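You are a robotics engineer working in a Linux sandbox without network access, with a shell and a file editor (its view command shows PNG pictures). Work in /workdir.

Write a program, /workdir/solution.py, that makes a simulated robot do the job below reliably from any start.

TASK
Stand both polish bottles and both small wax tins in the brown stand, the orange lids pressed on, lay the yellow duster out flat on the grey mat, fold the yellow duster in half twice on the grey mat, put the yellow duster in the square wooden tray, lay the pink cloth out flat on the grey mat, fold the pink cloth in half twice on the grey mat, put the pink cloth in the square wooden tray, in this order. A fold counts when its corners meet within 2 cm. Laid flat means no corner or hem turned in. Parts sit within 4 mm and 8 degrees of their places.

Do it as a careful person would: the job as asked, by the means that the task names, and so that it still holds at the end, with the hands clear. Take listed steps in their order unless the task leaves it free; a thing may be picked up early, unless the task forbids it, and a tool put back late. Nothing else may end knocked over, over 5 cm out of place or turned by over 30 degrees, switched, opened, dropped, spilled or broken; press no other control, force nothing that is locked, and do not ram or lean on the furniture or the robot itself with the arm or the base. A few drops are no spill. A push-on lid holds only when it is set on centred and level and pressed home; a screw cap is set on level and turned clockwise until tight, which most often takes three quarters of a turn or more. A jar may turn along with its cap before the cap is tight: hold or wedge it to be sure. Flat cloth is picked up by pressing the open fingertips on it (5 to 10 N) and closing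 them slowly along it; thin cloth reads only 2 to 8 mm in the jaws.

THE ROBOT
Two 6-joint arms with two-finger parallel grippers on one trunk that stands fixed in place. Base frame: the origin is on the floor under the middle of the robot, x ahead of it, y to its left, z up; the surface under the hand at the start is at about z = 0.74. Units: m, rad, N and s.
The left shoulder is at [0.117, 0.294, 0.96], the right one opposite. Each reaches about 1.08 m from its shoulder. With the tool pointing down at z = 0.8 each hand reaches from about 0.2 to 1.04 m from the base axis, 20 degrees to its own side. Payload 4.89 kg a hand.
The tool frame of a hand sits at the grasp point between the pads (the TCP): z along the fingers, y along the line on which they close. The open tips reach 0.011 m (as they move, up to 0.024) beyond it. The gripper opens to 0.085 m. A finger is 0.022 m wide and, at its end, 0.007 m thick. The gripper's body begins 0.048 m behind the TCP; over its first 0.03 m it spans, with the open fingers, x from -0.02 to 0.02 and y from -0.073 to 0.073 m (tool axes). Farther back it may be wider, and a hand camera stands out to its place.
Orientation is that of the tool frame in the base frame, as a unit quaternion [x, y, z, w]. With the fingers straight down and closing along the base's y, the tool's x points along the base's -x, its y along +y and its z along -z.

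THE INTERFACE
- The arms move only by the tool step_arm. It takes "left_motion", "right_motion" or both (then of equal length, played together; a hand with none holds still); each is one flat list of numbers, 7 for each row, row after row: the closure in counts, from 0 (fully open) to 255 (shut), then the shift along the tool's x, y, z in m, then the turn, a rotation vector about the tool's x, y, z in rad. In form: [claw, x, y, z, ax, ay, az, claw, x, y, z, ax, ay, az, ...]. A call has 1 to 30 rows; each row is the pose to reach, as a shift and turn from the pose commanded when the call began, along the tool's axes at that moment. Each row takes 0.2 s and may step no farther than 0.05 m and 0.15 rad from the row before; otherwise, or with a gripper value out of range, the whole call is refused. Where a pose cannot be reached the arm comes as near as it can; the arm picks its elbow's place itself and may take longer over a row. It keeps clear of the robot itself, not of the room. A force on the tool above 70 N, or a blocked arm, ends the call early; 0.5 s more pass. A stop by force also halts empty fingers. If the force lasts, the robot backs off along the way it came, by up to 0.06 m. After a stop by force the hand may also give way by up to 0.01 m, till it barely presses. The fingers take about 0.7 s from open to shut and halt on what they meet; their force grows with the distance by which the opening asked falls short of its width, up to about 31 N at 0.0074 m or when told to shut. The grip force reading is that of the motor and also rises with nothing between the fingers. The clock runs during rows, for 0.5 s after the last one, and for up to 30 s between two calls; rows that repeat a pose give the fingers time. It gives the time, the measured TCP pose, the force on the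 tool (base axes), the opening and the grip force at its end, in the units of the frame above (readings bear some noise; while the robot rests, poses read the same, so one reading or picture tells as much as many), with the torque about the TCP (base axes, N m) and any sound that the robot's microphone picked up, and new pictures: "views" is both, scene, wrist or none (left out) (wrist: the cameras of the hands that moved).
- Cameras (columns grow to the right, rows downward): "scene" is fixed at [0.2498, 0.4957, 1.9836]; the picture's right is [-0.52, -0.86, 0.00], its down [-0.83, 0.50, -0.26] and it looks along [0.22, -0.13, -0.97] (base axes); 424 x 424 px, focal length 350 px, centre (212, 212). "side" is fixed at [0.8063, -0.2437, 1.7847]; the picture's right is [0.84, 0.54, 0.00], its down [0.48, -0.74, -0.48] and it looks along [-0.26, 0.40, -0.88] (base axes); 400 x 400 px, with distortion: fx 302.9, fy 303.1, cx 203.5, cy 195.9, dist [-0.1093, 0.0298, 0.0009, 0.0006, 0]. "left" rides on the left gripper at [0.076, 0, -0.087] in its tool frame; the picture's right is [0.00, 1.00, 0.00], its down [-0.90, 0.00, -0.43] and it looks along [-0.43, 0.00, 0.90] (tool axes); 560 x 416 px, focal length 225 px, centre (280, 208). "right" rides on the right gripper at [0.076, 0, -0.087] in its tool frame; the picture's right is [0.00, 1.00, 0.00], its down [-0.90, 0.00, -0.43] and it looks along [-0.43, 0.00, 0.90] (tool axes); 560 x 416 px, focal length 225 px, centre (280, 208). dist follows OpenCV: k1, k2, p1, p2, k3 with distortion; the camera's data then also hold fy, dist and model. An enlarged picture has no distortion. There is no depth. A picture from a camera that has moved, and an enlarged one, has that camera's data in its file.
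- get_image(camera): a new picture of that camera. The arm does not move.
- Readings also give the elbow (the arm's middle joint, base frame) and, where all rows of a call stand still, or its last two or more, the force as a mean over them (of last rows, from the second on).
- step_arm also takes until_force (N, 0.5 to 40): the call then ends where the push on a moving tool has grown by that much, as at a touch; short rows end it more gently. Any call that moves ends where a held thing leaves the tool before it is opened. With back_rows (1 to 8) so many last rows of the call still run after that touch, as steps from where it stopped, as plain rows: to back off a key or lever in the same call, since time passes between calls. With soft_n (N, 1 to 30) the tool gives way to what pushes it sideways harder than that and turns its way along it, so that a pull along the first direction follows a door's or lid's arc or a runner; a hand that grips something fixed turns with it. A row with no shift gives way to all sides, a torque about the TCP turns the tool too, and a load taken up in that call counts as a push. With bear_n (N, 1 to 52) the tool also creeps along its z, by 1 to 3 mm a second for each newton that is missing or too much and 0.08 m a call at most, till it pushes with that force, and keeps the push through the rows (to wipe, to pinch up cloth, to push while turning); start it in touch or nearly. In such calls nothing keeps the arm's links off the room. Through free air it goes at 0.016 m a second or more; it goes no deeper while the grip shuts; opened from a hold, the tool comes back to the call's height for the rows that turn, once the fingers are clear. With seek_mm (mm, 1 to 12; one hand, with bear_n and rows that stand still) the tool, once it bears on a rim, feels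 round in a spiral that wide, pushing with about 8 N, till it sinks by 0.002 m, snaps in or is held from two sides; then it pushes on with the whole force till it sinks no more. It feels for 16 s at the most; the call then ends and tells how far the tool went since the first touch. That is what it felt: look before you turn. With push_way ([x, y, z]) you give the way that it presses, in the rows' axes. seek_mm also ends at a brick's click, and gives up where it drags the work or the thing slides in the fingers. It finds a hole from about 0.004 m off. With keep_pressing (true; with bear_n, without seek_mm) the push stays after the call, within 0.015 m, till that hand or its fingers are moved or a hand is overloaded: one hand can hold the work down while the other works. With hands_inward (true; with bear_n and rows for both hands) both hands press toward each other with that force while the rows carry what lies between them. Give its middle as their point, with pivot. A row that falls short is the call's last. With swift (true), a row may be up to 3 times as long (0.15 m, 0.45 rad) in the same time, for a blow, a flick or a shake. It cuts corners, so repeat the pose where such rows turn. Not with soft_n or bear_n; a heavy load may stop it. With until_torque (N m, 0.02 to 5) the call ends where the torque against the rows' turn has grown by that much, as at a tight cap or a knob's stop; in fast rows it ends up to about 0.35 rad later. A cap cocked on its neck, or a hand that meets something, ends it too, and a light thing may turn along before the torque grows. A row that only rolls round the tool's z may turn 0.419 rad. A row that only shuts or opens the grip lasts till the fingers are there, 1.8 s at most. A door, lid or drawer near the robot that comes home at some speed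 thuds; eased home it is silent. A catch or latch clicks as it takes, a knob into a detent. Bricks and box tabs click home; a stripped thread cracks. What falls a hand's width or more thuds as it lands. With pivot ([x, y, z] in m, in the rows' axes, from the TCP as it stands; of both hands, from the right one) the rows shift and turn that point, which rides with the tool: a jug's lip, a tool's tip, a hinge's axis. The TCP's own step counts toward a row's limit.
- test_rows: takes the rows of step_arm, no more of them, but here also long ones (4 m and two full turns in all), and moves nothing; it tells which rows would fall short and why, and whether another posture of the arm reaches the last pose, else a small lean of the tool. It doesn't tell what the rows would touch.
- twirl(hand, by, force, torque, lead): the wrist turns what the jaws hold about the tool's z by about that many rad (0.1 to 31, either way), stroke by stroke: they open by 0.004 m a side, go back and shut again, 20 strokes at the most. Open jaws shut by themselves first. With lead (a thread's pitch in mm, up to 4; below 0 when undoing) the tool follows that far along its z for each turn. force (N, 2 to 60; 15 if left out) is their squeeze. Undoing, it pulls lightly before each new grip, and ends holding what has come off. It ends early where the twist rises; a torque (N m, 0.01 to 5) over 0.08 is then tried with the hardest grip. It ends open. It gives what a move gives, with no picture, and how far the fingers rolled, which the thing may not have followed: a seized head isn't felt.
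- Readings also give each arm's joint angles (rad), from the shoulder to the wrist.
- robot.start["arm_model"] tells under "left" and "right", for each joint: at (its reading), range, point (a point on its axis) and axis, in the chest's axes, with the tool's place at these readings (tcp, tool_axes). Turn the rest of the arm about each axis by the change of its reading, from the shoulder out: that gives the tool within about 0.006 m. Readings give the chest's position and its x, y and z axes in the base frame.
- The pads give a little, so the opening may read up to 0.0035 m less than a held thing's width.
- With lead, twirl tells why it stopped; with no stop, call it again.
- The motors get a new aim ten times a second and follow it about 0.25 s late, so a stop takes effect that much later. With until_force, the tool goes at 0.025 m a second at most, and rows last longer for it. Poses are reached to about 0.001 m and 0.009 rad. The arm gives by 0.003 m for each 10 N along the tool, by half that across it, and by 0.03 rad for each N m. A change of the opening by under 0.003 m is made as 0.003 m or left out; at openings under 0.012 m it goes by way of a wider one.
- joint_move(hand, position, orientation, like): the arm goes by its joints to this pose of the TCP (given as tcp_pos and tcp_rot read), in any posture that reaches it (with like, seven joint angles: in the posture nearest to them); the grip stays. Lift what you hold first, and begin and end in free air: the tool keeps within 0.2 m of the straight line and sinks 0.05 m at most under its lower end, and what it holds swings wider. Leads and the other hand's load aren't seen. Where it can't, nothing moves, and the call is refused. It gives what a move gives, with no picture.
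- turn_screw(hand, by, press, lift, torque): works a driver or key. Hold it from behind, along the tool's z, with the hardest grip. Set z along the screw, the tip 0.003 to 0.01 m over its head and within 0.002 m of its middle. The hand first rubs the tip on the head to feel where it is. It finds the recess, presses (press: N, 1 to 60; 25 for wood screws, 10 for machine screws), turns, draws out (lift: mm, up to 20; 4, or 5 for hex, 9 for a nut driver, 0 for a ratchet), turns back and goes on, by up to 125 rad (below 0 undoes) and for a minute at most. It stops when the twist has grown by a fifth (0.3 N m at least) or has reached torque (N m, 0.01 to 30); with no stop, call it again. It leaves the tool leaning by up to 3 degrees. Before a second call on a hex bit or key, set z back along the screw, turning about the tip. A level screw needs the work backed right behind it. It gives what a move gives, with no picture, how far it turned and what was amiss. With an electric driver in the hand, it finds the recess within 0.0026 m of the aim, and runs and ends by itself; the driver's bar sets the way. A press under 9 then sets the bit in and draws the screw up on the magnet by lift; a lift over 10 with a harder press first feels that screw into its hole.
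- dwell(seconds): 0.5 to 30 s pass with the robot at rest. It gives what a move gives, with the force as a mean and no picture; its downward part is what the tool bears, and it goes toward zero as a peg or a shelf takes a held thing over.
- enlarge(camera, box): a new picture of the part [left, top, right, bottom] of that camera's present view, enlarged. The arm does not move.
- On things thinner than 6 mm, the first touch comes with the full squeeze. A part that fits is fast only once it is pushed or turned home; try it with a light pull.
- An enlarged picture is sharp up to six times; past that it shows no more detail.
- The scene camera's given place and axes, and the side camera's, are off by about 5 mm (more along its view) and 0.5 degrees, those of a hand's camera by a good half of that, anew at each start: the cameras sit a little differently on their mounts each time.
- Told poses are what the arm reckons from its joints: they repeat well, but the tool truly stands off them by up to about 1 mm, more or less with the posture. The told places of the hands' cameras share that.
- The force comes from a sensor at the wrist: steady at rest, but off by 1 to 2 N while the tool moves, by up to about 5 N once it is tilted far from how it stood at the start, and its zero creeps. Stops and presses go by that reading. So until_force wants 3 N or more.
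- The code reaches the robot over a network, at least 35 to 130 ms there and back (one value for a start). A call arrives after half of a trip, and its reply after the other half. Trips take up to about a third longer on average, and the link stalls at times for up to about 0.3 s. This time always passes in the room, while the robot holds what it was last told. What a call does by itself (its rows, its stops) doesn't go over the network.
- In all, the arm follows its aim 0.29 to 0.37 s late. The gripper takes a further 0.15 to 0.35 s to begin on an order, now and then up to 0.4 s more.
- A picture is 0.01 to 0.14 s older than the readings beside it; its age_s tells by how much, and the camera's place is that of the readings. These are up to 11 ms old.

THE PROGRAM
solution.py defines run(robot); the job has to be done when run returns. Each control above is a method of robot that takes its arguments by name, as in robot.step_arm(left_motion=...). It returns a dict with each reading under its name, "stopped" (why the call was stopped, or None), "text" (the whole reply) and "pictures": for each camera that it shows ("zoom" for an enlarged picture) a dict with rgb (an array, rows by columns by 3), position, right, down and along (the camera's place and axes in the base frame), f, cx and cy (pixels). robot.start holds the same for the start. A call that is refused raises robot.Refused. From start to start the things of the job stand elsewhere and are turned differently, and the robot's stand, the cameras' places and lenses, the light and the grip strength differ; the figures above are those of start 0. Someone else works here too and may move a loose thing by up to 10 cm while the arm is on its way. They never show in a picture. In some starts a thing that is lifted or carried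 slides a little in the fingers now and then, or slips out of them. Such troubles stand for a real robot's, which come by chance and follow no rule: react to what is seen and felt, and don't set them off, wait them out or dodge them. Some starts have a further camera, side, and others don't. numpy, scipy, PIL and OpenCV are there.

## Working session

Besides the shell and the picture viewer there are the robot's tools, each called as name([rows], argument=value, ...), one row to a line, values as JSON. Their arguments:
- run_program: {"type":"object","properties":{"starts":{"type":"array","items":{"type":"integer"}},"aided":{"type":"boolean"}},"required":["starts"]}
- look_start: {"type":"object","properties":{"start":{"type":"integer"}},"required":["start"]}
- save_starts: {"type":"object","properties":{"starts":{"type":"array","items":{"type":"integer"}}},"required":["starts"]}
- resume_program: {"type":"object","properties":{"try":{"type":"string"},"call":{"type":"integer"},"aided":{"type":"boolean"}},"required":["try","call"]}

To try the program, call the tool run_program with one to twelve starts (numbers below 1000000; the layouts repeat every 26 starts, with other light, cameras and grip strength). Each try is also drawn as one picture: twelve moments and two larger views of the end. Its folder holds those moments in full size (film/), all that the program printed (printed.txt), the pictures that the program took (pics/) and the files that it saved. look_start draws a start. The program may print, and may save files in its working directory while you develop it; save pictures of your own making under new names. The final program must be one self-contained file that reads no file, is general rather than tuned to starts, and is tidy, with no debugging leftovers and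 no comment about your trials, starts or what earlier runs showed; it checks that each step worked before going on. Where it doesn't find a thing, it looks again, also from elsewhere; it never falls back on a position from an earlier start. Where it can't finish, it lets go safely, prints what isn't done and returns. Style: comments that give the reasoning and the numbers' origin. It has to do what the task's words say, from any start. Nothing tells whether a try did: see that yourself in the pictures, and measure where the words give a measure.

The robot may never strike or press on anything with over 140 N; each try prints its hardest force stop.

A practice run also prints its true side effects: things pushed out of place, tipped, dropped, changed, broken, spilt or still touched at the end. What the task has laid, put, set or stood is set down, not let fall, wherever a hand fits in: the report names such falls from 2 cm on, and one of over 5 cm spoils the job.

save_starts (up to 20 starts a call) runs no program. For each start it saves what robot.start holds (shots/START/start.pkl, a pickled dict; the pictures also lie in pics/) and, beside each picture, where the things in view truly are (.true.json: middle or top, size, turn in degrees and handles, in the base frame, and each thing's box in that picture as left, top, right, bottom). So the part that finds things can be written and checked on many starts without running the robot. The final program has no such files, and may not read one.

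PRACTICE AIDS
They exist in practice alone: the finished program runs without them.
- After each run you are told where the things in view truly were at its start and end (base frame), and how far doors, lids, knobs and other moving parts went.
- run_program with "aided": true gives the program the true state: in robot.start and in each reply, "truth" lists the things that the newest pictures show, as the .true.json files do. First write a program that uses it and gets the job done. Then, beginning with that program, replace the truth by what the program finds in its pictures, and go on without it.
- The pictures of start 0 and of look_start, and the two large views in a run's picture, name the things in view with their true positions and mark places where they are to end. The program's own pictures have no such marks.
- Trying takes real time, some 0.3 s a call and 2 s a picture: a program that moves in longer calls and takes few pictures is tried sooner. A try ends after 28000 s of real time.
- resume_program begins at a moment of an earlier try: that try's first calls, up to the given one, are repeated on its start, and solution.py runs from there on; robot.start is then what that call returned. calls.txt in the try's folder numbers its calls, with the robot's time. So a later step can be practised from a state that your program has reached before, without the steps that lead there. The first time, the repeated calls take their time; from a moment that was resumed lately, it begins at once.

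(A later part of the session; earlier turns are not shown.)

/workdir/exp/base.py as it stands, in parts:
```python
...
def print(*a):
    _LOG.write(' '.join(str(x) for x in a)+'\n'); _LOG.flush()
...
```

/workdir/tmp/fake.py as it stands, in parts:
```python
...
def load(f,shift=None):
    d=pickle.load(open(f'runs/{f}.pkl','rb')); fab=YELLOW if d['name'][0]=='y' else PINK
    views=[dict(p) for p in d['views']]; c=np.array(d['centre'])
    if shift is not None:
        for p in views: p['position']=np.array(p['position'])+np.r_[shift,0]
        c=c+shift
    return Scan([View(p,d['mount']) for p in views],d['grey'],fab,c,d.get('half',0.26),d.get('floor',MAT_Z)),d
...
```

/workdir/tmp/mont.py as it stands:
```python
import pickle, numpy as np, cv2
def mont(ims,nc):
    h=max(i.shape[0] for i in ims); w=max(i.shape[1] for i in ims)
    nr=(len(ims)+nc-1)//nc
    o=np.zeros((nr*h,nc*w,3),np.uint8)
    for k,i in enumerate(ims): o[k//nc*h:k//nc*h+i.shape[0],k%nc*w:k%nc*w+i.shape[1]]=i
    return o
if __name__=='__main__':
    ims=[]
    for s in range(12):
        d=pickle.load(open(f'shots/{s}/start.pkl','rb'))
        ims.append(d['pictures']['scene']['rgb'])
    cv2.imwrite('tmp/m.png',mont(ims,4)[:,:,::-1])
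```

```bash
cd /workdir; cat src/50_scan.py; cat tmp/fake.py tmp/l2.py; cat tmp/sv.py
```

```text
# ---------------------------------------------------------------------------------------------
# Seeing a cloth: its outline and its height, from several views of one hand camera
# ---------------------------------------------------------------------------------------------
@dataclass(frozen=True)
class Fabric:
    name: str

    def colour(self, red, blue, light):
        """By log colour ratios against the mat. Where the pink one's stripes cross it is nearly
        neutral, but twice as bright as the mat."""
        if self is YELLOW:
            return (blue < -0.55) & (red > 0.03) & (red < -0.45 * blue)
        return (red > np.where(light > 0.45, 0.035, 0.11)) & (blue > -0.085)


YELLOW, PINK = Fabric('yellow duster'), Fabric('pink cloth')
SHORT, LONG = 0.293, 0.315      # the sides of either cloth, measured in pictures of it lying flat
STEP = 0.002        # spacing of the points of an outline


def sweep_heights(views, cloths, grid, levels):
    """For each cell the level on which the views' fine textures agree best, and how well.

    The cloth's edge and its shadow would drown the weave, so the texture is taken apart from them.
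    """
    grains = []
    for view, cloth in zip(views, cloths):
        sizes = np.array([0.00078, 0.0033]) * view.lens[0, 0] / (view.place[2] - levels[0])     # the weave's, in pixels
        grains.append((view.grain(cloth, *sizes) + view.grain(~cloth, *sizes)) * view.free())
    scores = []
    for z in levels:
        maps = [grid.draw(view, grain, z) for view, grain in zip(views, grains)]
        joint, apart = sum(maps) ** 2, sum(m * m for m in maps)
        ratios = [cv2.GaussianBlur(joint, (0, 0), window) / (cv2.GaussianBlur(apart, (0, 0), window) + 0.05)
                  for window in np.array([0.0025, 0.006]) / grid.cell]
        scores.append((sum(ratios) / 2 - 1) / (len(views) - 1))
    scores = np.array(scores)
    best = np.clip(scores.argmax(axis=0), 1, len(levels) - 2)
    samples = [np.take_along_axis(scores, (best + k)[None], 0)[0] for k in (-1, 0, 1)]
    return np.interp(best + peak_shift(*samples), np.arange(len(levels)), levels), samples[1]


def largest_patch(mask):
    """The largest connected part of a mask, with its holes filled, and its contour in cells."""
    mask = cv2.morphologyEx(mask.astype(np.uint8), cv2.MORPH_OPEN, np.ones((3, 3), np.uint8))
    contours = cv2.findContours(mask, cv2.RETR_EXTERNAL, cv2.CHAIN_APPROX_NONE)[0]
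    if not contours:
        raise Trouble('the cloth is not in view')
    contour = max(contours, key=cv2.contourArea)
    return cv2.drawContours(np.zeros_like(mask), [contour], 0, 1, -1) > 0, contour[:, 0]


def tip_of(outline, outward):
    """The point of an outline that reaches farthest that way."""
    return outline[np.argmax(outline @ outward)]


@dataclass
class Corner:
    """A tip of the outline. merit, 0 to 1, tells how much it looks like a bare corner of the cloth."""
    index: int
    xy: np.ndarray
    arms: tuple     # the ways that the outline takes from here, forward and backward
    angle: float
    merit: float


def crossing(a, b):
    """Where two lines meet, each given as a point and a direction."""
    normals = np.array([across(a[1]), across(b[1])])
    return np.linalg.lstsq(normals, [normals[0] @ a[0], normals[1] @ b[0]], rcond=None)[0]


class Hem:
    """One of the four sides of a cloth that lies more or less open, or of a folded one."""

    def __init__(self, points, rim):
        self.points, self.rim = points, rim
        core = np.float32(points[len(points) // 8:-(len(points) // 8)] * 1000)
        line = cv2.fitLine(core, cv2.DIST_L1, 0, 0.01, 0.01).ravel().astype(float)
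        self.along = line[:2] * np.sign(line[:2] @ (points[-1] - points[0]))
        self.inward = across(self.along)
        self.line = (line[2:] / 1000, self.along)

    def join(self, before, after):
        """Its ends are where its line meets those of its neighbours."""
        self.ends = np.array([crossing(before.line, self.line), crossing(self.line, after.line)])
        self.length = dist(*self.ends)
        self.middle = self.ends.mean(axis=0)

    def at(self, run):
        """The point of the outline that far along from the first end."""
        return self.points[np.argmin(np.abs((self.points - self.ends[0]) @ self.along - run))]


class Scan:
    """The cloth as it lies. The outline runs anticlockwise; rim is the height just inside it."""

    def __init__(self, views, grey, fabric, centre, half, floor=MAT_Z):
        self.views, self.grey, self.fabric = views, grey, fabric
        self.grid = grid = Grid(centre, half, 0.001)
        levels = floor + np.r_[np.arange(-0.006, 0.03, 0.001), np.arange(0.03, 0.07, 0.0015)]
        cloths = [cv2.morphologyEx(fabric.colour(*view.chroma(grey)).astype(np.uint8), cv2.MORPH_CLOSE,
                                   np.ones((3, 3), np.uint8)) > 0 for view in views]
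        z, self.trust = sweep_heights(views, cloths, grid, levels)
        z = cv2.medianBlur(z.astype(np.float32), 5)
        seen = [grid.draw(view, view.free(), z) for view in views]
        votes = sum(s * grid.draw(view, np.float32(cloth), z) for view, cloth, s in zip(views, cloths, seen))
        self.mask, contour = largest_patch(cv2.GaussianBlur(votes / np.maximum(sum(seen), 1), (0, 0), 1) > 0.55)
        self.photo = grid.draw(views[0], views[0].rgb, z)  # dev
        self.area = self.mask.sum() * grid.cell ** 2
        self.middle = grid.points()[self.mask].mean(axis=0)
        self.height = z - self.ground(z, floor)
        self.trace(contour)
        self.corners = self.find_corners()

    def ground(self, z, floor):
        """The bare surface round the cloth as the cameras see it, so that their errors cancel."""
        gap = cv2.distanceTransform((~self.mask).astype(np.uint8), cv2.DIST_L2, 3) * self.grid.cell
        bare = (gap > 0.012) & (gap < 0.05) & (self.trust > 0.5) & (np.abs(z - floor) < 0.005)
        if bare.sum() < 2000:
            return floor
        terms = np.dstack([self.grid.points() - self.middle, np.ones(z.shape)])
        fit = least_squares(lambda c: terms[bare][::7] @ c - z[bare][::7], [0, 0, floor], loss='cauchy', f_scale=0.001)
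        return terms @ fit.x

    def trace(self, contour):
        line = self.grid.xy(contour[::-1] if cv2.contourArea(contour, oriented=True) < 0 else contour)
        line = sum(np.roll(line, k, axis=0) for k in range(-2, 3)) / 5
        line = np.vstack([line, line[:1]])
        run = np.r_[0, np.cumsum(np.linalg.norm(np.diff(line, axis=0), axis=1))]
        marks = np.arange(0, run[-1] - STEP / 2, STEP)
        self.outline = np.column_stack([np.interp(marks, run, line[:, k]) for k in (0, 1)])
        chord = np.roll(self.outline, -4, axis=0) - np.roll(self.outline, 4, axis=0)
        self.inward = across(chord.T).T / np.linalg.norm(chord, axis=1, keepdims=True)
        self.rim, self.band = self.inside(0.004, 0.012), self.inside(0.008, 0.024)

    def inside(self, near, far):
        """For each point of the outline, the cloth's height between two distances inward."""
        heights = np.median([self.grid.read(self.height, self.outline + depth * self.inward)
                             for depth in np.linspace(near, far, 5)], axis=0)
        return np.median([np.roll(heights, k) for k in range(-3, 4)], axis=0)

    def stretch(self, start, count, values=None):
        """count points of the outline (or their values) from start on; backward if count < 0."""
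        values = self.outline if values is None else values
        return values[(start + np.sign(count) * np.arange(abs(count))) % len(values)]

    def find_corners(self):
        ahead, behind = (np.roll(self.outline, -k, axis=0) - self.outline for k in (9, -9))
        angles = (bearing(behind.T) - bearing(ahead.T)) % (2 * np.pi)
        least = np.min([np.roll(angles, k) for k in range(-8, 9)], axis=0)
        corners = []
        for index in np.flatnonzero((angles == least) & (angles < 2.5)):
            arms, wobble, lines = [], 0, []
            for sense in (1, -1):
                points = self.stretch(index + 3 * sense, 15 * sense)
                arm = unit(points[-4:].mean(axis=0) - points[:4].mean(axis=0))
                wobble = max(wobble, np.ptp(points @ across(arm)))
                arms.append(arm)
                lines.append((points.mean(axis=0), arm))
            angle = (bearing(arms[1]) - bearing(arms[0])) % (2 * np.pi)
            meet = crossing(*lines)
            blunt = dist(meet, self.outline[index])
            rim = np.percentile(self.stretch(index - 14, 29, self.rim), 80)
            # A bare corner is square, sharp, straight-sided and lies low; a fold stands over 10 mm high.
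            doubt = np.array([(abs(angle - np.pi / 2) - 0.12) / 0.3, (blunt - 0.004) / 0.005,
                              (wobble - 0.002) / 0.004, (rim - 0.004) / 0.005])
            merit = float(np.exp(-np.sum(np.maximum(doubt, 0) ** 2)))
            corners.append(Corner(index, meet if blunt < 0.005 else self.outline[index], tuple(arms), angle, merit))
        return corners

    @cached_property
    def hems(self):
        """The outline cut into four, anticlockwise, at its farthest points along the diagonals."""
        tilt = np.radians(cv2.minAreaRect(np.float32(self.outline * 1000))[2])
        cuts = [int(np.argmax(self.outline @ way(tilt + (k + 0.5) * np.pi / 2))) for k in range(4)]
        counts = np.maximum((np.roll(cuts, -1) - cuts) % len(self.outline), 12) + 1
        hems = [Hem(self.stretch(cut, n), self.stretch(cut, n, self.rim)) for cut, n in zip(cuts, counts)]
        for k, hem in enumerate(hems):
            hem.join(hems[k - 1], hems[(k + 1) % 4])
        return hems

    def corner_by(self, near):
        """The outline's tip at that corner of the four which is nearest to a point."""
        k = int(np.argmin([dist(hem.ends[0], near) for hem in self.hems]))
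        return tip_of(self.outline, -self.hems[k].inward - self.hems[k - 1].inward)

    def peak(self, near, radius):
        """The cloth's greatest height round a point, bar the highest tenth, which may be noise."""
        inside = self.mask & (np.linalg.norm(self.grid.points() - near, axis=2) < radius) & (self.trust > 0.3)
        return np.percentile(self.height[inside], 90) if inside.any() else 0.0

    def picture(self, truth=None, marks=()):  # dev
        a = self.photo[:, :, ::-1].copy()  # dev
        b = cv2.applyColorMap(np.clip((self.height + 0.002) / 0.024 * 255, 0, 255).astype('u1'), cv2.COLORMAP_TURBO)  # dev
        b[~self.mask] //= 3  # dev
        px = lambda p: tuple(int(round(x)) for x in self.grid.cells(np.array(p)[:2]))  # dev
        for p, r in zip(self.outline, self.rim):  # dev
            cv2.circle(a, px(p), 0, (0, 255, 0) if r < 0.005 else (255, 255, 0) if r < 0.008 else (0, 0, 255), -1)  # dev
        for c in self.corners:  # dev
            cv2.putText(a, '%d' % (c.merit * 99), px(c.xy), 0, 0.45, (255, 255, 255), 1)  # dev
        for i, p in enumerate(truth['own_corners'] if truth else []):  # dev
            cv2.circle(b, px(p), 5, (255, 255, 255), 1); cv2.putText(b, '%d' % i, px(np.array(p)[:2] + 0.005), 0, 0.45, (255, 255, 255), 1)  # dev
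        for p, d in marks:  # dev
            cv2.line(a, px(p - d), px(p + d), (255, 0, 0), 2)  # dev
        pad = lambda m: cv2.copyMakeBorder(m, *[max(0, x) for n in m.shape[:2] for x in ((520 - n) // 2, 520 - n - (520 - n) // 2)], 0)[:520, :520]  # dev
        return np.vstack([pad(a), pad(b)])  # dev


@dataclass
class Flaw:
    """A place where a flat cloth would reach, and how far inward of it the cloth really begins."""
    xy: np.ndarray
    inward: np.ndarray
    depth: float
    offset: np.ndarray      # from the cloth's middle

    def among(self, treated):
        """Whether it has been treated before and has not got much better since."""
        same = [old for old in treated if old.inward @ self.inward > 0.8 and dist(old.offset, self.offset) < 0.06]
        return bool(same) and self.depth > min(old.depth for old in same) - 0.009


class Sheet:
    """The rectangle that the cloth would cover if all of it lay flat.

    Where the cloth is short, either of two opposite sides could be the one that is turned in. A
    true hem lies lower than a fold, and a side that has been ironed in vain is likelier a true hem.
    """

    def __init__(self, scan, ironed=()):
        self.scan = scan
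        trust = 1 / (1 + (np.maximum(scan.band, 0) / 0.007) ** 2)
        trust *= 1 + 0.35 * np.any([scan.inward @ flaw.inward > 0.9 for flaw in ironed], axis=0)
        best = -np.inf
        sides = np.array([SHORT, LONG])
        for hem, half, anchor in itertools.product(scan.hems, (sides / 2, sides[::-1] / 2), np.ndindex(2, 2)):
            axes = np.array([hem.along, hem.inward])
            local = scan.outline @ axes.T
            low, high = np.percentile(local, [6, 94], axis=0)
            middle = np.where(anchor, high - half, low + half)
            out = (np.abs(local - middle) - half).max(axis=1)
            score = trust @ np.exp(-(out / 0.004) ** 2) - 2 * np.sum(out > 0.007)
            if score > best:
                best, self.axes, self.half, self.middle, self.beyond = score, axes, half, middle @ axes, out.max()

    def clip(self, xy, margin):
        return self.middle + np.clip(self.axes @ (xy - self.middle), margin - self.half, self.half - margin) @ self.axes

    def flaws(self, ironed):
        """Deepest first, 7 cm apart. A corner that is turned in is short by 14 mm or more, a hem
        by 20 mm. One that has been ironed may still curl up, and be short by up to 15 mm."""
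        runs = np.linspace(-1, 1, 13)
        spots = {(a, b) for run in runs for end in (-1, 1) for a, b in ((run, end), (end, run))}
        found = []
        for spot in sorted(spots):
            xy = self.middle + (self.half * spot) @ self.axes
            edge = self.scan.outline[np.argmin(np.linalg.norm(self.scan.outline - xy, axis=1))]
            flaw = Flaw(xy, unit(edge - xy), dist(edge, xy), xy - self.middle)
            limit = 0.0155 if any(dist(old.offset, flaw.offset) < 0.05 for old in ironed) else 0.012
            if flaw.depth > limit and not self.scan.grid.read(self.scan.mask, xy):
                found.append(flaw)
        flaws = []
        for flaw in sorted(found, key=lambda flaw: -flaw.depth):
            if all(dist(flaw.xy + flaw.depth * flaw.inward, other.xy + other.depth * other.inward) > 0.07 for other in flaws):
                flaws.append(flaw)
        return flaws
import sys,pickle,time,glob; sys.path.insert(0,'tmp')
from sol import *
import sol
from summ import things
class FakeRobot:
    class Refused(Exception): pass
    def __init__(s):
        s.p={LEFT:np.array([0.45,0.5,1.05]),RIGHT:np.array([0.5,-0.3,1.05])}
        s.R={h:DOWN.copy() for h in HANDS}; s.yaw={h:0.0 for h in HANDS}; s.g={h:JAW for h in HANDS}; s.t=0; s.calls=0; s.trace=[]
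        s.start=s.read(None)
    def read(s,stopped):
        d=dict(time=round(s.t,1),text='',stopped=stopped)
        for h in HANDS:
            d[h+'_tcp_pos']=list(s.p[h]); d[h+'_tcp_rot']=list(Rotation.from_matrix(s.R[h]).as_quat())
            d[h+'_wrist_force']=[0,0,0]; d[h+'_finger_gap']=max(s.g[h],0.004); d[h+'_grip_force']=0
            d[h+'_joint angles']=[0]*6+[SIDE[h]*(s.yaw[h]-heading(h,s.p[h]))]
        return d
    def step_arm(s,left_motion=None,right_motion=None,until_force=None,bear_n=None,**o):
        m={h:np.reshape(x,(-1,7)) for h,x in ((LEFT,left_motion),(RIGHT,right_motion)) if x is not None}
        n={len(x) for x in m.values()}; assert len(n)==1 and max(n)<=30
        p0={h:s.p[h].copy() for h in m}; R0={h:s.R[h].copy() for h in m}
        s.calls+=1; s.t+=0.6
        for i in range(max(n)):
            s.t+=0.2
            for h,rows in m.items():
                p=p0[h]+R0[h]@rows[i,1:4]; R=R0[h]@Rotation.from_rotvec(rows[i,4:]).as_matrix()
                if dist(p,s.p[h])>0.05 or Rotation.from_matrix(R@s.R[h].T).magnitude()>0.15: raise s.Refused('step too long %s %s'%(dist(p,s.p[h]),Rotation.from_matrix(R@s.R[h].T).magnitude()))
                s.yaw[h]+=wrap(bearing(-R[:2,0])-s.yaw[h]); s.p[h]=p; s.R[h]=R; s.g[h]=JAW*(1-rows[i,0]/255)
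                s.trace.append((h,p.copy(),s.yaw[h],s.g[h]))
            if until_force and any((s.p[h]+s.R[h][:,2]*tip_reach(s.g[h]))[2]<MAT_Z+0.002 for h in m): return s.read('the force has changed by as much as was asked')
        return s.read(None)
def load(f,shift=None):
    d=pickle.load(open(f'runs/{f}.pkl','rb')); fab=YELLOW if d['name'][0]=='y' else PINK
    views=[dict(p) for p in d['views']]; c=np.array(d['centre'])
    if shift is not None:
        for p in views: p['position']=np.array(p['position'])+np.r_[shift,0]
        c=c+shift
    return Scan([View(p,d['mount']) for p in views],d['grey'],fab,c,d.get('half',0.26),d.get('floor',MAT_Z)),d
def matof(s): return np.array([k[1] for k in things(s) if k[0]=='grey mat'][0][:2])
def rig_for(mat):
    rig=Rig(FakeRobot()); rig.mat=mat; rig.corner=mat+WALLS
    st=mat+[-0.015,-0.411]
    rig.keep_clear_of('stand', st, way(np.pi / 2), STAND_HALF, SEAT[LID] + LID.height)
    rig.keep_clear_of('bottles', st + [0, -0.07], way(np.pi / 2), (0.045, 0.012), SEAT[BOTTLE] + BOTTLE.height - 0.006)
    rig.keep_clear_of('tray', mat+[0.18,-0.415], way(np.pi/2), TRAY_HALF, TRAY_RIM)
    rig.robot.p={h:rig.park(h)[:3] for h in HANDS}; rig.robot.R={h:frames(rig.park(h))[0] for h in HANDS}; rig.robot.yaw={h:rig.park(h)[3] for h in HANDS}
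    rig.state=rig.robot.read(None)
    return rig
sol.note=lambda *a: print(*a) if not str(a[0]).startswith(('  bear','  shut','  lifted','  laid','  ironed','  stretch','  !!','  plans')) else None
Cloth.show=lambda *a: None
def synth(centre,a,b,yaw=0.0):
    sc=Scan.__new__(Scan); sc.grid=g=Grid(centre,0.26,0.001)
    d=g.points()-centre
    sc.mask,contour=largest_patch((np.abs(d@way(yaw))<a/2)&(np.abs(d@across(way(yaw)))<b/2))
    sc.height=np.where(sc.mask,0.0015,0).astype(np.float32); sc.trust=np.ones(sc.mask.shape); sc.area=a*b; sc.middle=np.array(centre)
    sc.trace(contour); sc.corners=sc.find_corners(); return sc
"""compact timeline of a run"""
import sys,glob,re
for d in sorted(glob.glob('runs/%s_*'%sys.argv[1])):
    if len(sys.argv)>2 and d.split('start')[1] not in sys.argv[2:]: continue
    o=[]
    for l in open(d+'/log.txt'):
        m=re.match(r'scan (\w) (\d+) \S+ \S+ area (\S+) (?:open (\S+) e1 (\S+) e2 (\S+))?',l)
        if m:
            e='' if not m[4] else '(E2 %s)'%m[6] if int(m[6])<120 else '(E1 %s)'%m[5] if int(m[5])<60 and float(m[4])<0.6 else '%d'%(float(m[4])*100)
            o.append('%s%s:%s'%(m[1],m[2],e))
        elif re.match(r'[A-Z]{3}',l):
            w=l.split()
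            o.append({'PAIR':'P'+('w' if 'True' in l else '')+('f' if 'flip' in l else ''),'ONE':'O','IRON':'i','DRAG':'D','NUDGE':'N','TROUBLE':'!'+' '.join(w[1:6])+'!'}.get(w[0],w[0]))
    print(d[-3:],' '.join(o))
"""sv.py ncols scale mode dir:a-b ...   (mode p photo, h height, b both)"""
import sys,glob,cv2,numpy as np,os
sys.path.insert(0,'tmp')
from mont import mont
nc=int(sys.argv[1]); sc=float(sys.argv[2]); mode=sys.argv[3]; ims=[]
for a in sys.argv[4:]:
    d,_,r=a.partition(':')
    fs=sorted(glob.glob(f'runs/{d}/scan_*.png'),key=lambda f:(os.path.basename(f)[5]!='y',f))
    if r:
        keep=[]
        for part in r.split(','):
            pre=part[0] if part[0] in 'yp' else ''; part=part[len(pre):]
            lo,_,hi=part.partition('-'); keep+=[f for f in fs if int(lo)<=int(f[-6:-4])<=int(hi or lo) and os.path.basename(f)[5:].startswith(pre)]
        fs=keep
    for f in fs:
        im=cv2.imread(f); n=im.shape[1]; c=int(os.environ.get('CROP',45))
        p,h=im[c:n-c,c:n-c],im[n+c:2*n-c,c:n-c]
        im={'p':p,'h':h,'b':np.vstack([p,h])}[mode]
        im=cv2.resize(im,None,fx=sc,fy=sc,interpolation=cv2.INTER_AREA if sc<1 else cv2.INTER_CUBIC)
        cv2.putText(im,d.split('start')[1]+':'+f[-7:-4],(3,12),0,0.42,(255,255,255),1); ims.append(im)
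cv2.imwrite('tmp/m.png',mont(ims,nc))
```

```bash
cd /workdir; cat tmp/g2.py; python3 tmp/l2.py 072; ls runs | sed 's/_start.*//' | uniq -c | tail -25 | tr '\n' ' '
```

```text
"""corners in the packet/strip frame: u toward the open side of the last fold, v across; sorted by truth order"""
import sys,glob,re,ast,numpy as np
for d in sorted(glob.glob('runs/%s_*'%sys.argv[1])):
    if len(sys.argv)>2 and d.split('start')[1] not in sys.argv[2:]: continue
    L=open(d+'/log.txt').read().replace('array','').split('\n'); act=None; info=''
    for l in L:
        if re.match('FOLD|STOW|SHIFT',l): act=l.split()[0]; info=' '.join(l.split()[1:5]) if act!='STOW' and act!='SHIFT' else ''
        elif re.match('[A-Z]{3}',l) and not l.startswith('TROUBLE'): act=None
        elif l.startswith('  lifted') and act: info+=' g'+str([round(x[0]*1000,1) for x in ast.literal_eval(l[l.index('['):])])
        elif l.startswith('scan') and '[[' in l:
            c=np.array(ast.literal_eval(l[l.index('[['):])); w=l.split()
            if act and act!='SHIFT':
                import pickle
                p=pickle.load(open('%s/scan_%s%02d.pkl'%(d,w[1],int(w[2])),'rb')); u=np.array(p['open_side'],float); v=np.array([-u[1],u[0]])
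                q=np.column_stack([c[:,:2]@u,c[:,:2]@v,c[:,2]-p['floor']])*1000
                if act=='FOLD1':
                    pr=[(0,1),(3,2)] if np.linalg.norm(c[0]-c[1])<np.linalg.norm(c[0]-c[3]) else [(0,3),(1,2)]
                    s=' '.join('%d-%d(%d,%d z%d,%d)'%(a,b,*(q[a,:2]-q[b,:2]).round(),q[a,2],q[b,2]) for a,b in pr)+' z0 '+str((prev[:,2]*1000-742).round().astype(int).tolist())
                else:
                    m=np.array(p['centre'])
                    sv=np.sign((c[:,:2].mean(0)-m)@v)
                    q[:,:2]-=q[:,:2].mean(0); q[:,1]*=sv
                    xy=np.linalg.norm(q[:,None,:2]-q[:,:2],axis=2).max()
                    s=' '.join('(%d,%d,%d)'%tuple(x.round()) for x in q)+' xy %d 3d %d'%(xy,np.linalg.norm(q[:,None]-q,axis=2).max())
                print(d[-3:],w[1]+w[2],act,s,'|',info)
            prev=c; act=None
158 PARTSFAILED CLOTH y1:24 O y2:51 N y3:51 O y4:45 Pw y5:91 D y6:97 i y7:97 N y8:99 FOLD1 y9:(E1 14) SHIFT y10:(E1 14) FOLD2 y11:(E2 49) UNFOLD O y12:(E1 20) Pw y13:(E1 33) Pw !a pinch caught too little! y14:(E1 33) P !a pinch caught too little! y15:(E1 32) P !a pinch caught too little! y16:(E1 30) P y17:48 P FAILED
159 PARTSFAILED CLOTH y1:19 O y2:33 Pw !a pinch caught too little! y3:35 P y4:97 FOLD1 y5:(E1 12) FOLD2 y6:(E2 23) SHIFT y7:(E2 22) STOW y8:(E2 9) DONE CLOTH p1:24 O p2:23 Pf p3:50 Pw p4:97 FOLD1 p5:(E1 14) FOLD2 p6:(E2 23) SHIFT FAILED
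160 PARTSFAILED CLOTH y1:19 O y2:(E1 51) P y3:49 P y4:86 D y5:92 i i i y6:89 D y7:92 Pw y8:100 FOLD1 y9:(E1 25) FOLD2 y10:(E2 34) SHIFT y11:(E2 33) STOW y12:(E2 31) DONE CLOTH p1:26 O p2:27 P p3:50 Pw FAILED
161 PARTSFAILED CLOTH y1:21 O y2:55 P y3:84 D y4:89 i i i i y5:99 FOLD1 y6:(E1 11) SHIFT y7:(E1 10) !no second fold is within! y8:(E1 10) !no second fold is within! y9:(E1 10) !no second fold is within! y10:(E1 10) !no second fold is within! y11:(E1 10) !no second fold is within! y12:(E1 10) Pw !a pinch caught too little! y13:(E1 11) Pw y14:100 FOLD1 y15:(E1 9) SHIFT y16:(E1 10) !no second fold is within! y17:(E1 10) !no second fold is within! y18:(E1 10) !no second fold is within! y19:(E1 10) !no second fold is within! y20:(E1 10) !no second fold is within! y21:(E1 10) Pw y22:100 FOLD1 y23:(E1 5) SHIFT y24:(E1 5) !no second fold is within! FAILED
163 PARTSFAILED CLOTH y1:18 O y2:28 P y3:64 Pw y4:97 D y5:98 i y6:98 FOLD1 y7:(E1 25) FOLD2 y8:(E2 27) SHIFT y9:(E2 28) STOW !a pinch caught too little! y10:(E2 28) STOW !a pinch caught too little! y11:(E2 32) STOW y12:(E2 34) DONE CLOTH p1:24 O p2:28 P p3:69 P FAILED
166 PARTSFAILED CLOTH y1:18 O y2:28 N y3:30 Pf y4:49 P y5:80 D y6:92 D y7:97 i i y8:97 Pwf !a pinch caught too little! y9:97 Pf y10:98 D y11:99 D y12:98 i i y13:98 FOLD1 y14:(E1 26) FOLD2 y15:(E2 45) UNFOLD O y16:(E1 59) N y17:39 P !a pinch caught too little! y18:(E1 57) Pf FAILED
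167 PARTSFAILED CLOTH y1:18 O y2:28 N y3:28 Pf y4:38 N y5:38 P y6:31 N y7:34 Pf y8:80 P y9:93 D y10:97 D y11:98 i y12:98 Pwf y13:100 D y14:98 i y15:97 D y16:98 i y17:98 FOLD1 y18:(E1 25) FOLD2 y19:(E2 27) SHIFT y20:(E2 27) STOW FAILED
174 PARTSFAILED CLOTH y1:18 O y2:30 N y3:31 P y4:35 P y5:56 Pw y6:95 D y7:97 i y8:97 N y9:99 FOLD1 y10:(E1 7) FOLD2 y11:(E2 39) UNFOLD O !a pinch caught too little! y12:(E2 40) N y13:(E2 40) O !a pinch caught too little! y14:(E2 40) O y15:(E1 26) N y16:(E1 24) P y17:(E1 29) Pw !a pinch caught too little! FAILED
175 PARTSFAILED CLOTH y1:17 O y2:45 Pf y3:75 Pw y4:99 FOLD1 y5:(E1 13) FOLD2 y6:(E2 43) UNFOLD O y7:47 Pf y8:73 Pw y9:98 D y10:100 i y11:100 FOLD1 y12:(E1 8) FOLD2 y13:(E2 14) SHIFT y14:(E2 14) STOW !a pinch caught too little! FAILED
176 PARTSFAILED CLOTH y1:19 O y2:39 N y3:40 O y4:56 Pw y5:98 N y6:99 FOLD1 y7:(E1 19) SHIFT y8:(E1 18) FOLD2 y9:(E2 28) SHIFT y10:(E2 28) STOW y11:(E2 11) DONE CLOTH p1:24 O p2:28 N p3:35 Pw p4:44 P p5:96 D p6:97 i p7:97 N p8:99 FOLD1 FAILED
179 PARTSFAILED CLOTH y1:18 O y2:32 Pf y3:76 P y4:98 D y5:97 FOLD1 y6:(E1 11) FOLD2 y7:(E2 18) SHIFT y8:(E2 17) STOW y9:(E2 9) DONE CLOTH p1:28 O p2:42 Pwf !a pinch caught too little! p3:44 P p4:68 P p5:82 D p6:94 D p7:95 D p8:97 i i FAILED
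183 PARTSFAILED CLOTH y1:20 O y2:33 Pf y3:64 Pwf y4:93 D y5:99 D y6:99 FOLD1 y7:(E1 17) FOLD2 y8:(E2 27) SHIFT y9:(E2 26) SHIFT y10:(E2 25) STOW !a pinch caught too little! y11:(E2 26) STOW !a pinch caught too little! y12:(E2 32) STOW y13:(E2 49) DONE CLOTH p1:24 O p2:31 N p3:33 Pf p4:70 P FAILED
      1 048       1 049       1 050       1 051       1 052      12 053       1 054       1 055       1 056       1 057       1 058       1 059       1 060       1 061       1 062      12 063       1 064       1 065       1 066       1 067       1 068       1 069       1 070       1 071      12 072 
```

```bash
cd /workdir; cat > tmp/inv.py <<'E'
import glob,pickle,numpy as np,collections
rows=[]
for f in sorted(glob.glob('runs/*/scan_*.pkl')):
    if int(f[5:8])<45: continue
    try: d=pickle.load(open(f,'rb'))
    except Exception as e: continue
    t=d.get('truth')
    if not t: continue
    c=np.array(t['own_corners']); D=np.linalg.norm(c[:,None,:2]-c[None,:,:2],axis=2)
    e1=min(max(D[0,1],D[2,3]),max(D[1,2],D[0,3])); e2=D.max()
    kind='P' if e2<0.08 else 'S' if e1<0.06 and e2>0.24 else None
    if kind: rows.append((f[5:-4],kind,round(e1*1000),round(e2*1000),d.get('stage'),'open_side' in d))
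pickle.dump(rows,open('tmp/inv.pkl','wb'))
print(collections.Counter((r[0][:3],r[1]) for r in rows))
E
python3 tmp/inv.py
```

```text
Counter({('063', 'P'): 53, ('072', 'S'): 41, ('053', 'P'): 37, ('072', 'P'): 35, ('053', 'S'): 28, ('063', 'S'): 24, ('057', 'S'): 3, ('062', 'P'): 3, ('045', 'P'): 2, ('049', 'P'): 2, ('051', 'P'): 2, ('061', 'S'): 2, ('064', 'S'): 2, ('045', 'S'): 1, ('049', 'S'): 1, ('050', 'P'): 1, ('050', 'S'): 1, ('052', 'P'): 1, ('054', 'S'): 1, ('055', 'S'): 1, ('056', 'S'): 1, ('058', 'S'): 1, ('059', 'S'): 1, ('059', 'P'): 1, ('060', 'S'): 1, ('060', 'P'): 1})
```

```bash
cd /workdir; python3 tmp/g2.py 072 | cut -c1-170; python3 tmp/sv.py 7 0.62 b 072_start159:y6-8,p6 072_start176:y9,y11 072_start179:y7,y9 072_start175:y13,y6 072_start160:y10,y12 072_start163:y8 072_start183:y8
```

```text
158 y9 FOLD1 0-3(-1,6 z14,1) 1-2(-1,14 z3,1) z0 [9, 1, 4, 12] | tip 0.85 span 0.268 g[2.4, 2.4]
158 y11 FOLD2 (13,2,11) (-28,5,1) (-3,1,2) (19,-9,1) xy 49 3d 49 | hump 0.036 tip 0.85 g[4.1, 4.1]
159 y5 FOLD1 0-3(-6,2 z4,5) 1-2(-10,7 z5,7) z0 [1, 1, 1, 1] | tip 1.1 span 0.263 g[2.4, 2.4]
159 y6 FOLD2 (0,2,7) (-12,2,1) (2,2,1) (9,-7,5) xy 22 3d 23 | hump 0.036 tip 1.1 g[3.6, 12.4]
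159 y8 STOW (-1,2,7) (-2,-2,1) (0,3,2) (3,-4,6) xy 7 3d 8 |  g[3.6]
159 p5 FOLD1 0-3(-4,-8 z8,9) 1-2(-9,-9 z9,4) z0 [1, 7, 1, 1] | tip 1.1 span 0.265 g[2.4, 2.4]
159 p6 FOLD2 (-3,4,1) (-9,-2,14) (13,-4,9) (0,2,2) xy 22 3d 22 | hump 0.05 tip 1.1 g[4.0, 10.0]
160 y9 FOLD1 0-3(-7,-4 z13,11) 1-2(-14,-16 z14,1) z0 [9, 11, 9, 1] | tip 1.1 span 0.265 g[2.2, 2.2]
160 y10 FOLD2 (-11,6,1) (-9,-9,19) (19,-3,1) (2,5,1) xy 31 3d 33 | hump 0.05 tip 1.1 g[3.3, 4.4]
160 y12 STOW (-5,6,1) (-12,-9,20) (12,-3,1) (4,6,1) xy 24 3d 31 |  g[3.0]
161 y6 FOLD1 0-3(-2,5 z3,1) 1-2(-8,8 z5,5) z0 [1, 3, 1, 9] | tip 1.1 span 0.266 g[2.4, 2.4]
161 y15 FOLD1 0-3(-5,1 z2,1) 1-2(-7,4 z8,4) z0 [1, 5, 1, 5] | tip 1.1 span 0.265 g[2.4, 2.4]
161 y23 FOLD1 0-3(-1,-1 z6,2) 1-2(-4,2 z9,6) z0 [5, 5, 1, 6] | tip 1.1 span 0.265 g[2.4, 2.4]
163 y7 FOLD1 0-3(-5,-2 z2,2) 1-2(-14,-14 z17,1) z0 [1, 15, 6, 1] | tip 1.1 span 0.26 g[2.6, 2.6]
163 y8 FOLD2 (-7,6,1) (-4,-11,22) (5,1,3) (5,4,1) xy 17 3d 27 | hump 0.05 tip 1.1 g[3.8, 4.5]
163 y10 STOW (-6,5,1) (-3,-11,23) (5,2,3) (4,4,2) xy 17 3d 27 |  g[2.6]
163 y11 STOW (-4,7,1) (-9,-15,22) (7,3,3) (6,6,2) xy 25 3d 32 |  g[1.9]
163 y12 STOW (4,3,1) (-19,-7,22) (9,1,5) (7,3,3) xy 29 3d 33 |  g[3.2]
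166 y14 FOLD1 0-3(18,-3 z4,23) 1-2(0,-4 z10,13) z0 [8, 1, 13, 16] | tip 0.85 span 0.267 g[2.5, 2.5]
166 y15 FOLD2 (11,1,8) (4,0,1) (-19,14,1) (4,-16,26) xy 37 3d 45 | hump 0.05 tip 0.6 g[4.3, 4.0]
167 y18 FOLD1 0-3(0,-7 z1,14) 1-2(-13,-20 z1,8) z0 [16, 12, 4, 7] | tip 0.85 span 0.26 g[2.5, 2.5]
167 y19 FOLD2 (15,-4,1) (-11,-9,5) (0,11,1) (-5,3,17) xy 26 3d 26 | hump 0.05 tip 1.1 g[9.5, 3.5]
174 y10 FOLD1 0-3(-6,2 z6,8) 1-2(-4,4 z3,1) z0 [1, 1, 13, 1] | tip 1.1 span 0.267 g[2.4, 2.4]
174 y11 FOLD2 (-4,6,10) (-13,0,3) (-7,4,8) (24,-11,4) xy 38 3d 38 | hump 0.036 tip 1.1 g[7.6, 4.8]
175 y5 FOLD1 0-3(-6,-6 z20,10) 1-2(-2,-3 z4,1) z0 [19, 1, 9, 1] | tip 0.85 span 0.265 g[2.4, 2.4]
175 y6 FOLD2 (-15,19,1) (-4,-5,9) (13,-14,4) (6,-1,1) xy 43 3d 43 | hump 0.05 tip 1.1 g[4.8, 3.6]
175 y12 FOLD1 0-3(3,-1 z1,8) 1-2(-3,0 z12,16) z0 [9, 1, 12, 2] | tip 0.85 span 0.264 g[2.4, 2.4]
175 y13 FOLD2 (6,-3,3) (3,5,1) (-5,0,1) (-5,-2,10) xy 11 3d 13 | hump 0.05 tip 1.1 g[5.2, 10.4]
176 y7 FOLD1 0-3(15,-8 z2,11) 1-2(4,-5 z7,6) z0 [1, 1, 1, 10] | tip 1.1 span 0.269 g[2.3, 2.3]
176 y9 FOLD2 (6,1,2) (8,-5,13) (4,2,13) (-18,1,4) xy 26 3d 28 | hump 0.036 tip 0.85 g[7.5, 6.0]
176 y11 STOW (3,2,3) (2,-3,9) (1,0,9) (-6,0,1) xy 8 3d 11 |  g[3.9]
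179 y6 FOLD1 0-3(2,-1 z3,1) 1-2(-6,-7 z7,1) z0 [1, 3, 4, 11] | tip 1.1 span 0.263 g[2.5, 2.5]
179 y7 FOLD2 (3,-1,4) (-11,2,1) (7,2,1) (1,-4,3) xy 18 3d 18 | hump 0.05 tip 1.1 g[4.4, 4.0]
179 y9 STOW (0,1,7) (-4,0,1) (4,4,3) (0,-4,4) xy 8 3d 8 |  g[3.6]
183 y7 FOLD1 0-3(9,11 z6,16) 1-2(4,9 z1,2) z0 [1, 7, 1, 14] | tip 1.1 span 0.26 g[2.3, 2.3]
183 y8 FOLD2 (10,-5,8) (8,-1,4) (-2,7,2) (-16,-2,17) xy 25 3d 27 | hump 0.036 tip 1.1 g[4.9, 6.5]
183 y11 STOW (9,-4,8) (7,0,4) (-2,8,2) (-14,-4,19) xy 23 3d 25 |  g[2.3]
183 y12 STOW (10,-4,10) (9,0,4) (0,9,2) (-19,-5,18) xy 28 3d 31 |  g[2.3]
183 y13 STOW (12,-4,13) (10,8,7) (3,17,4) (-26,-21,17) xy 47 3d 49 |  g[4.0]
```

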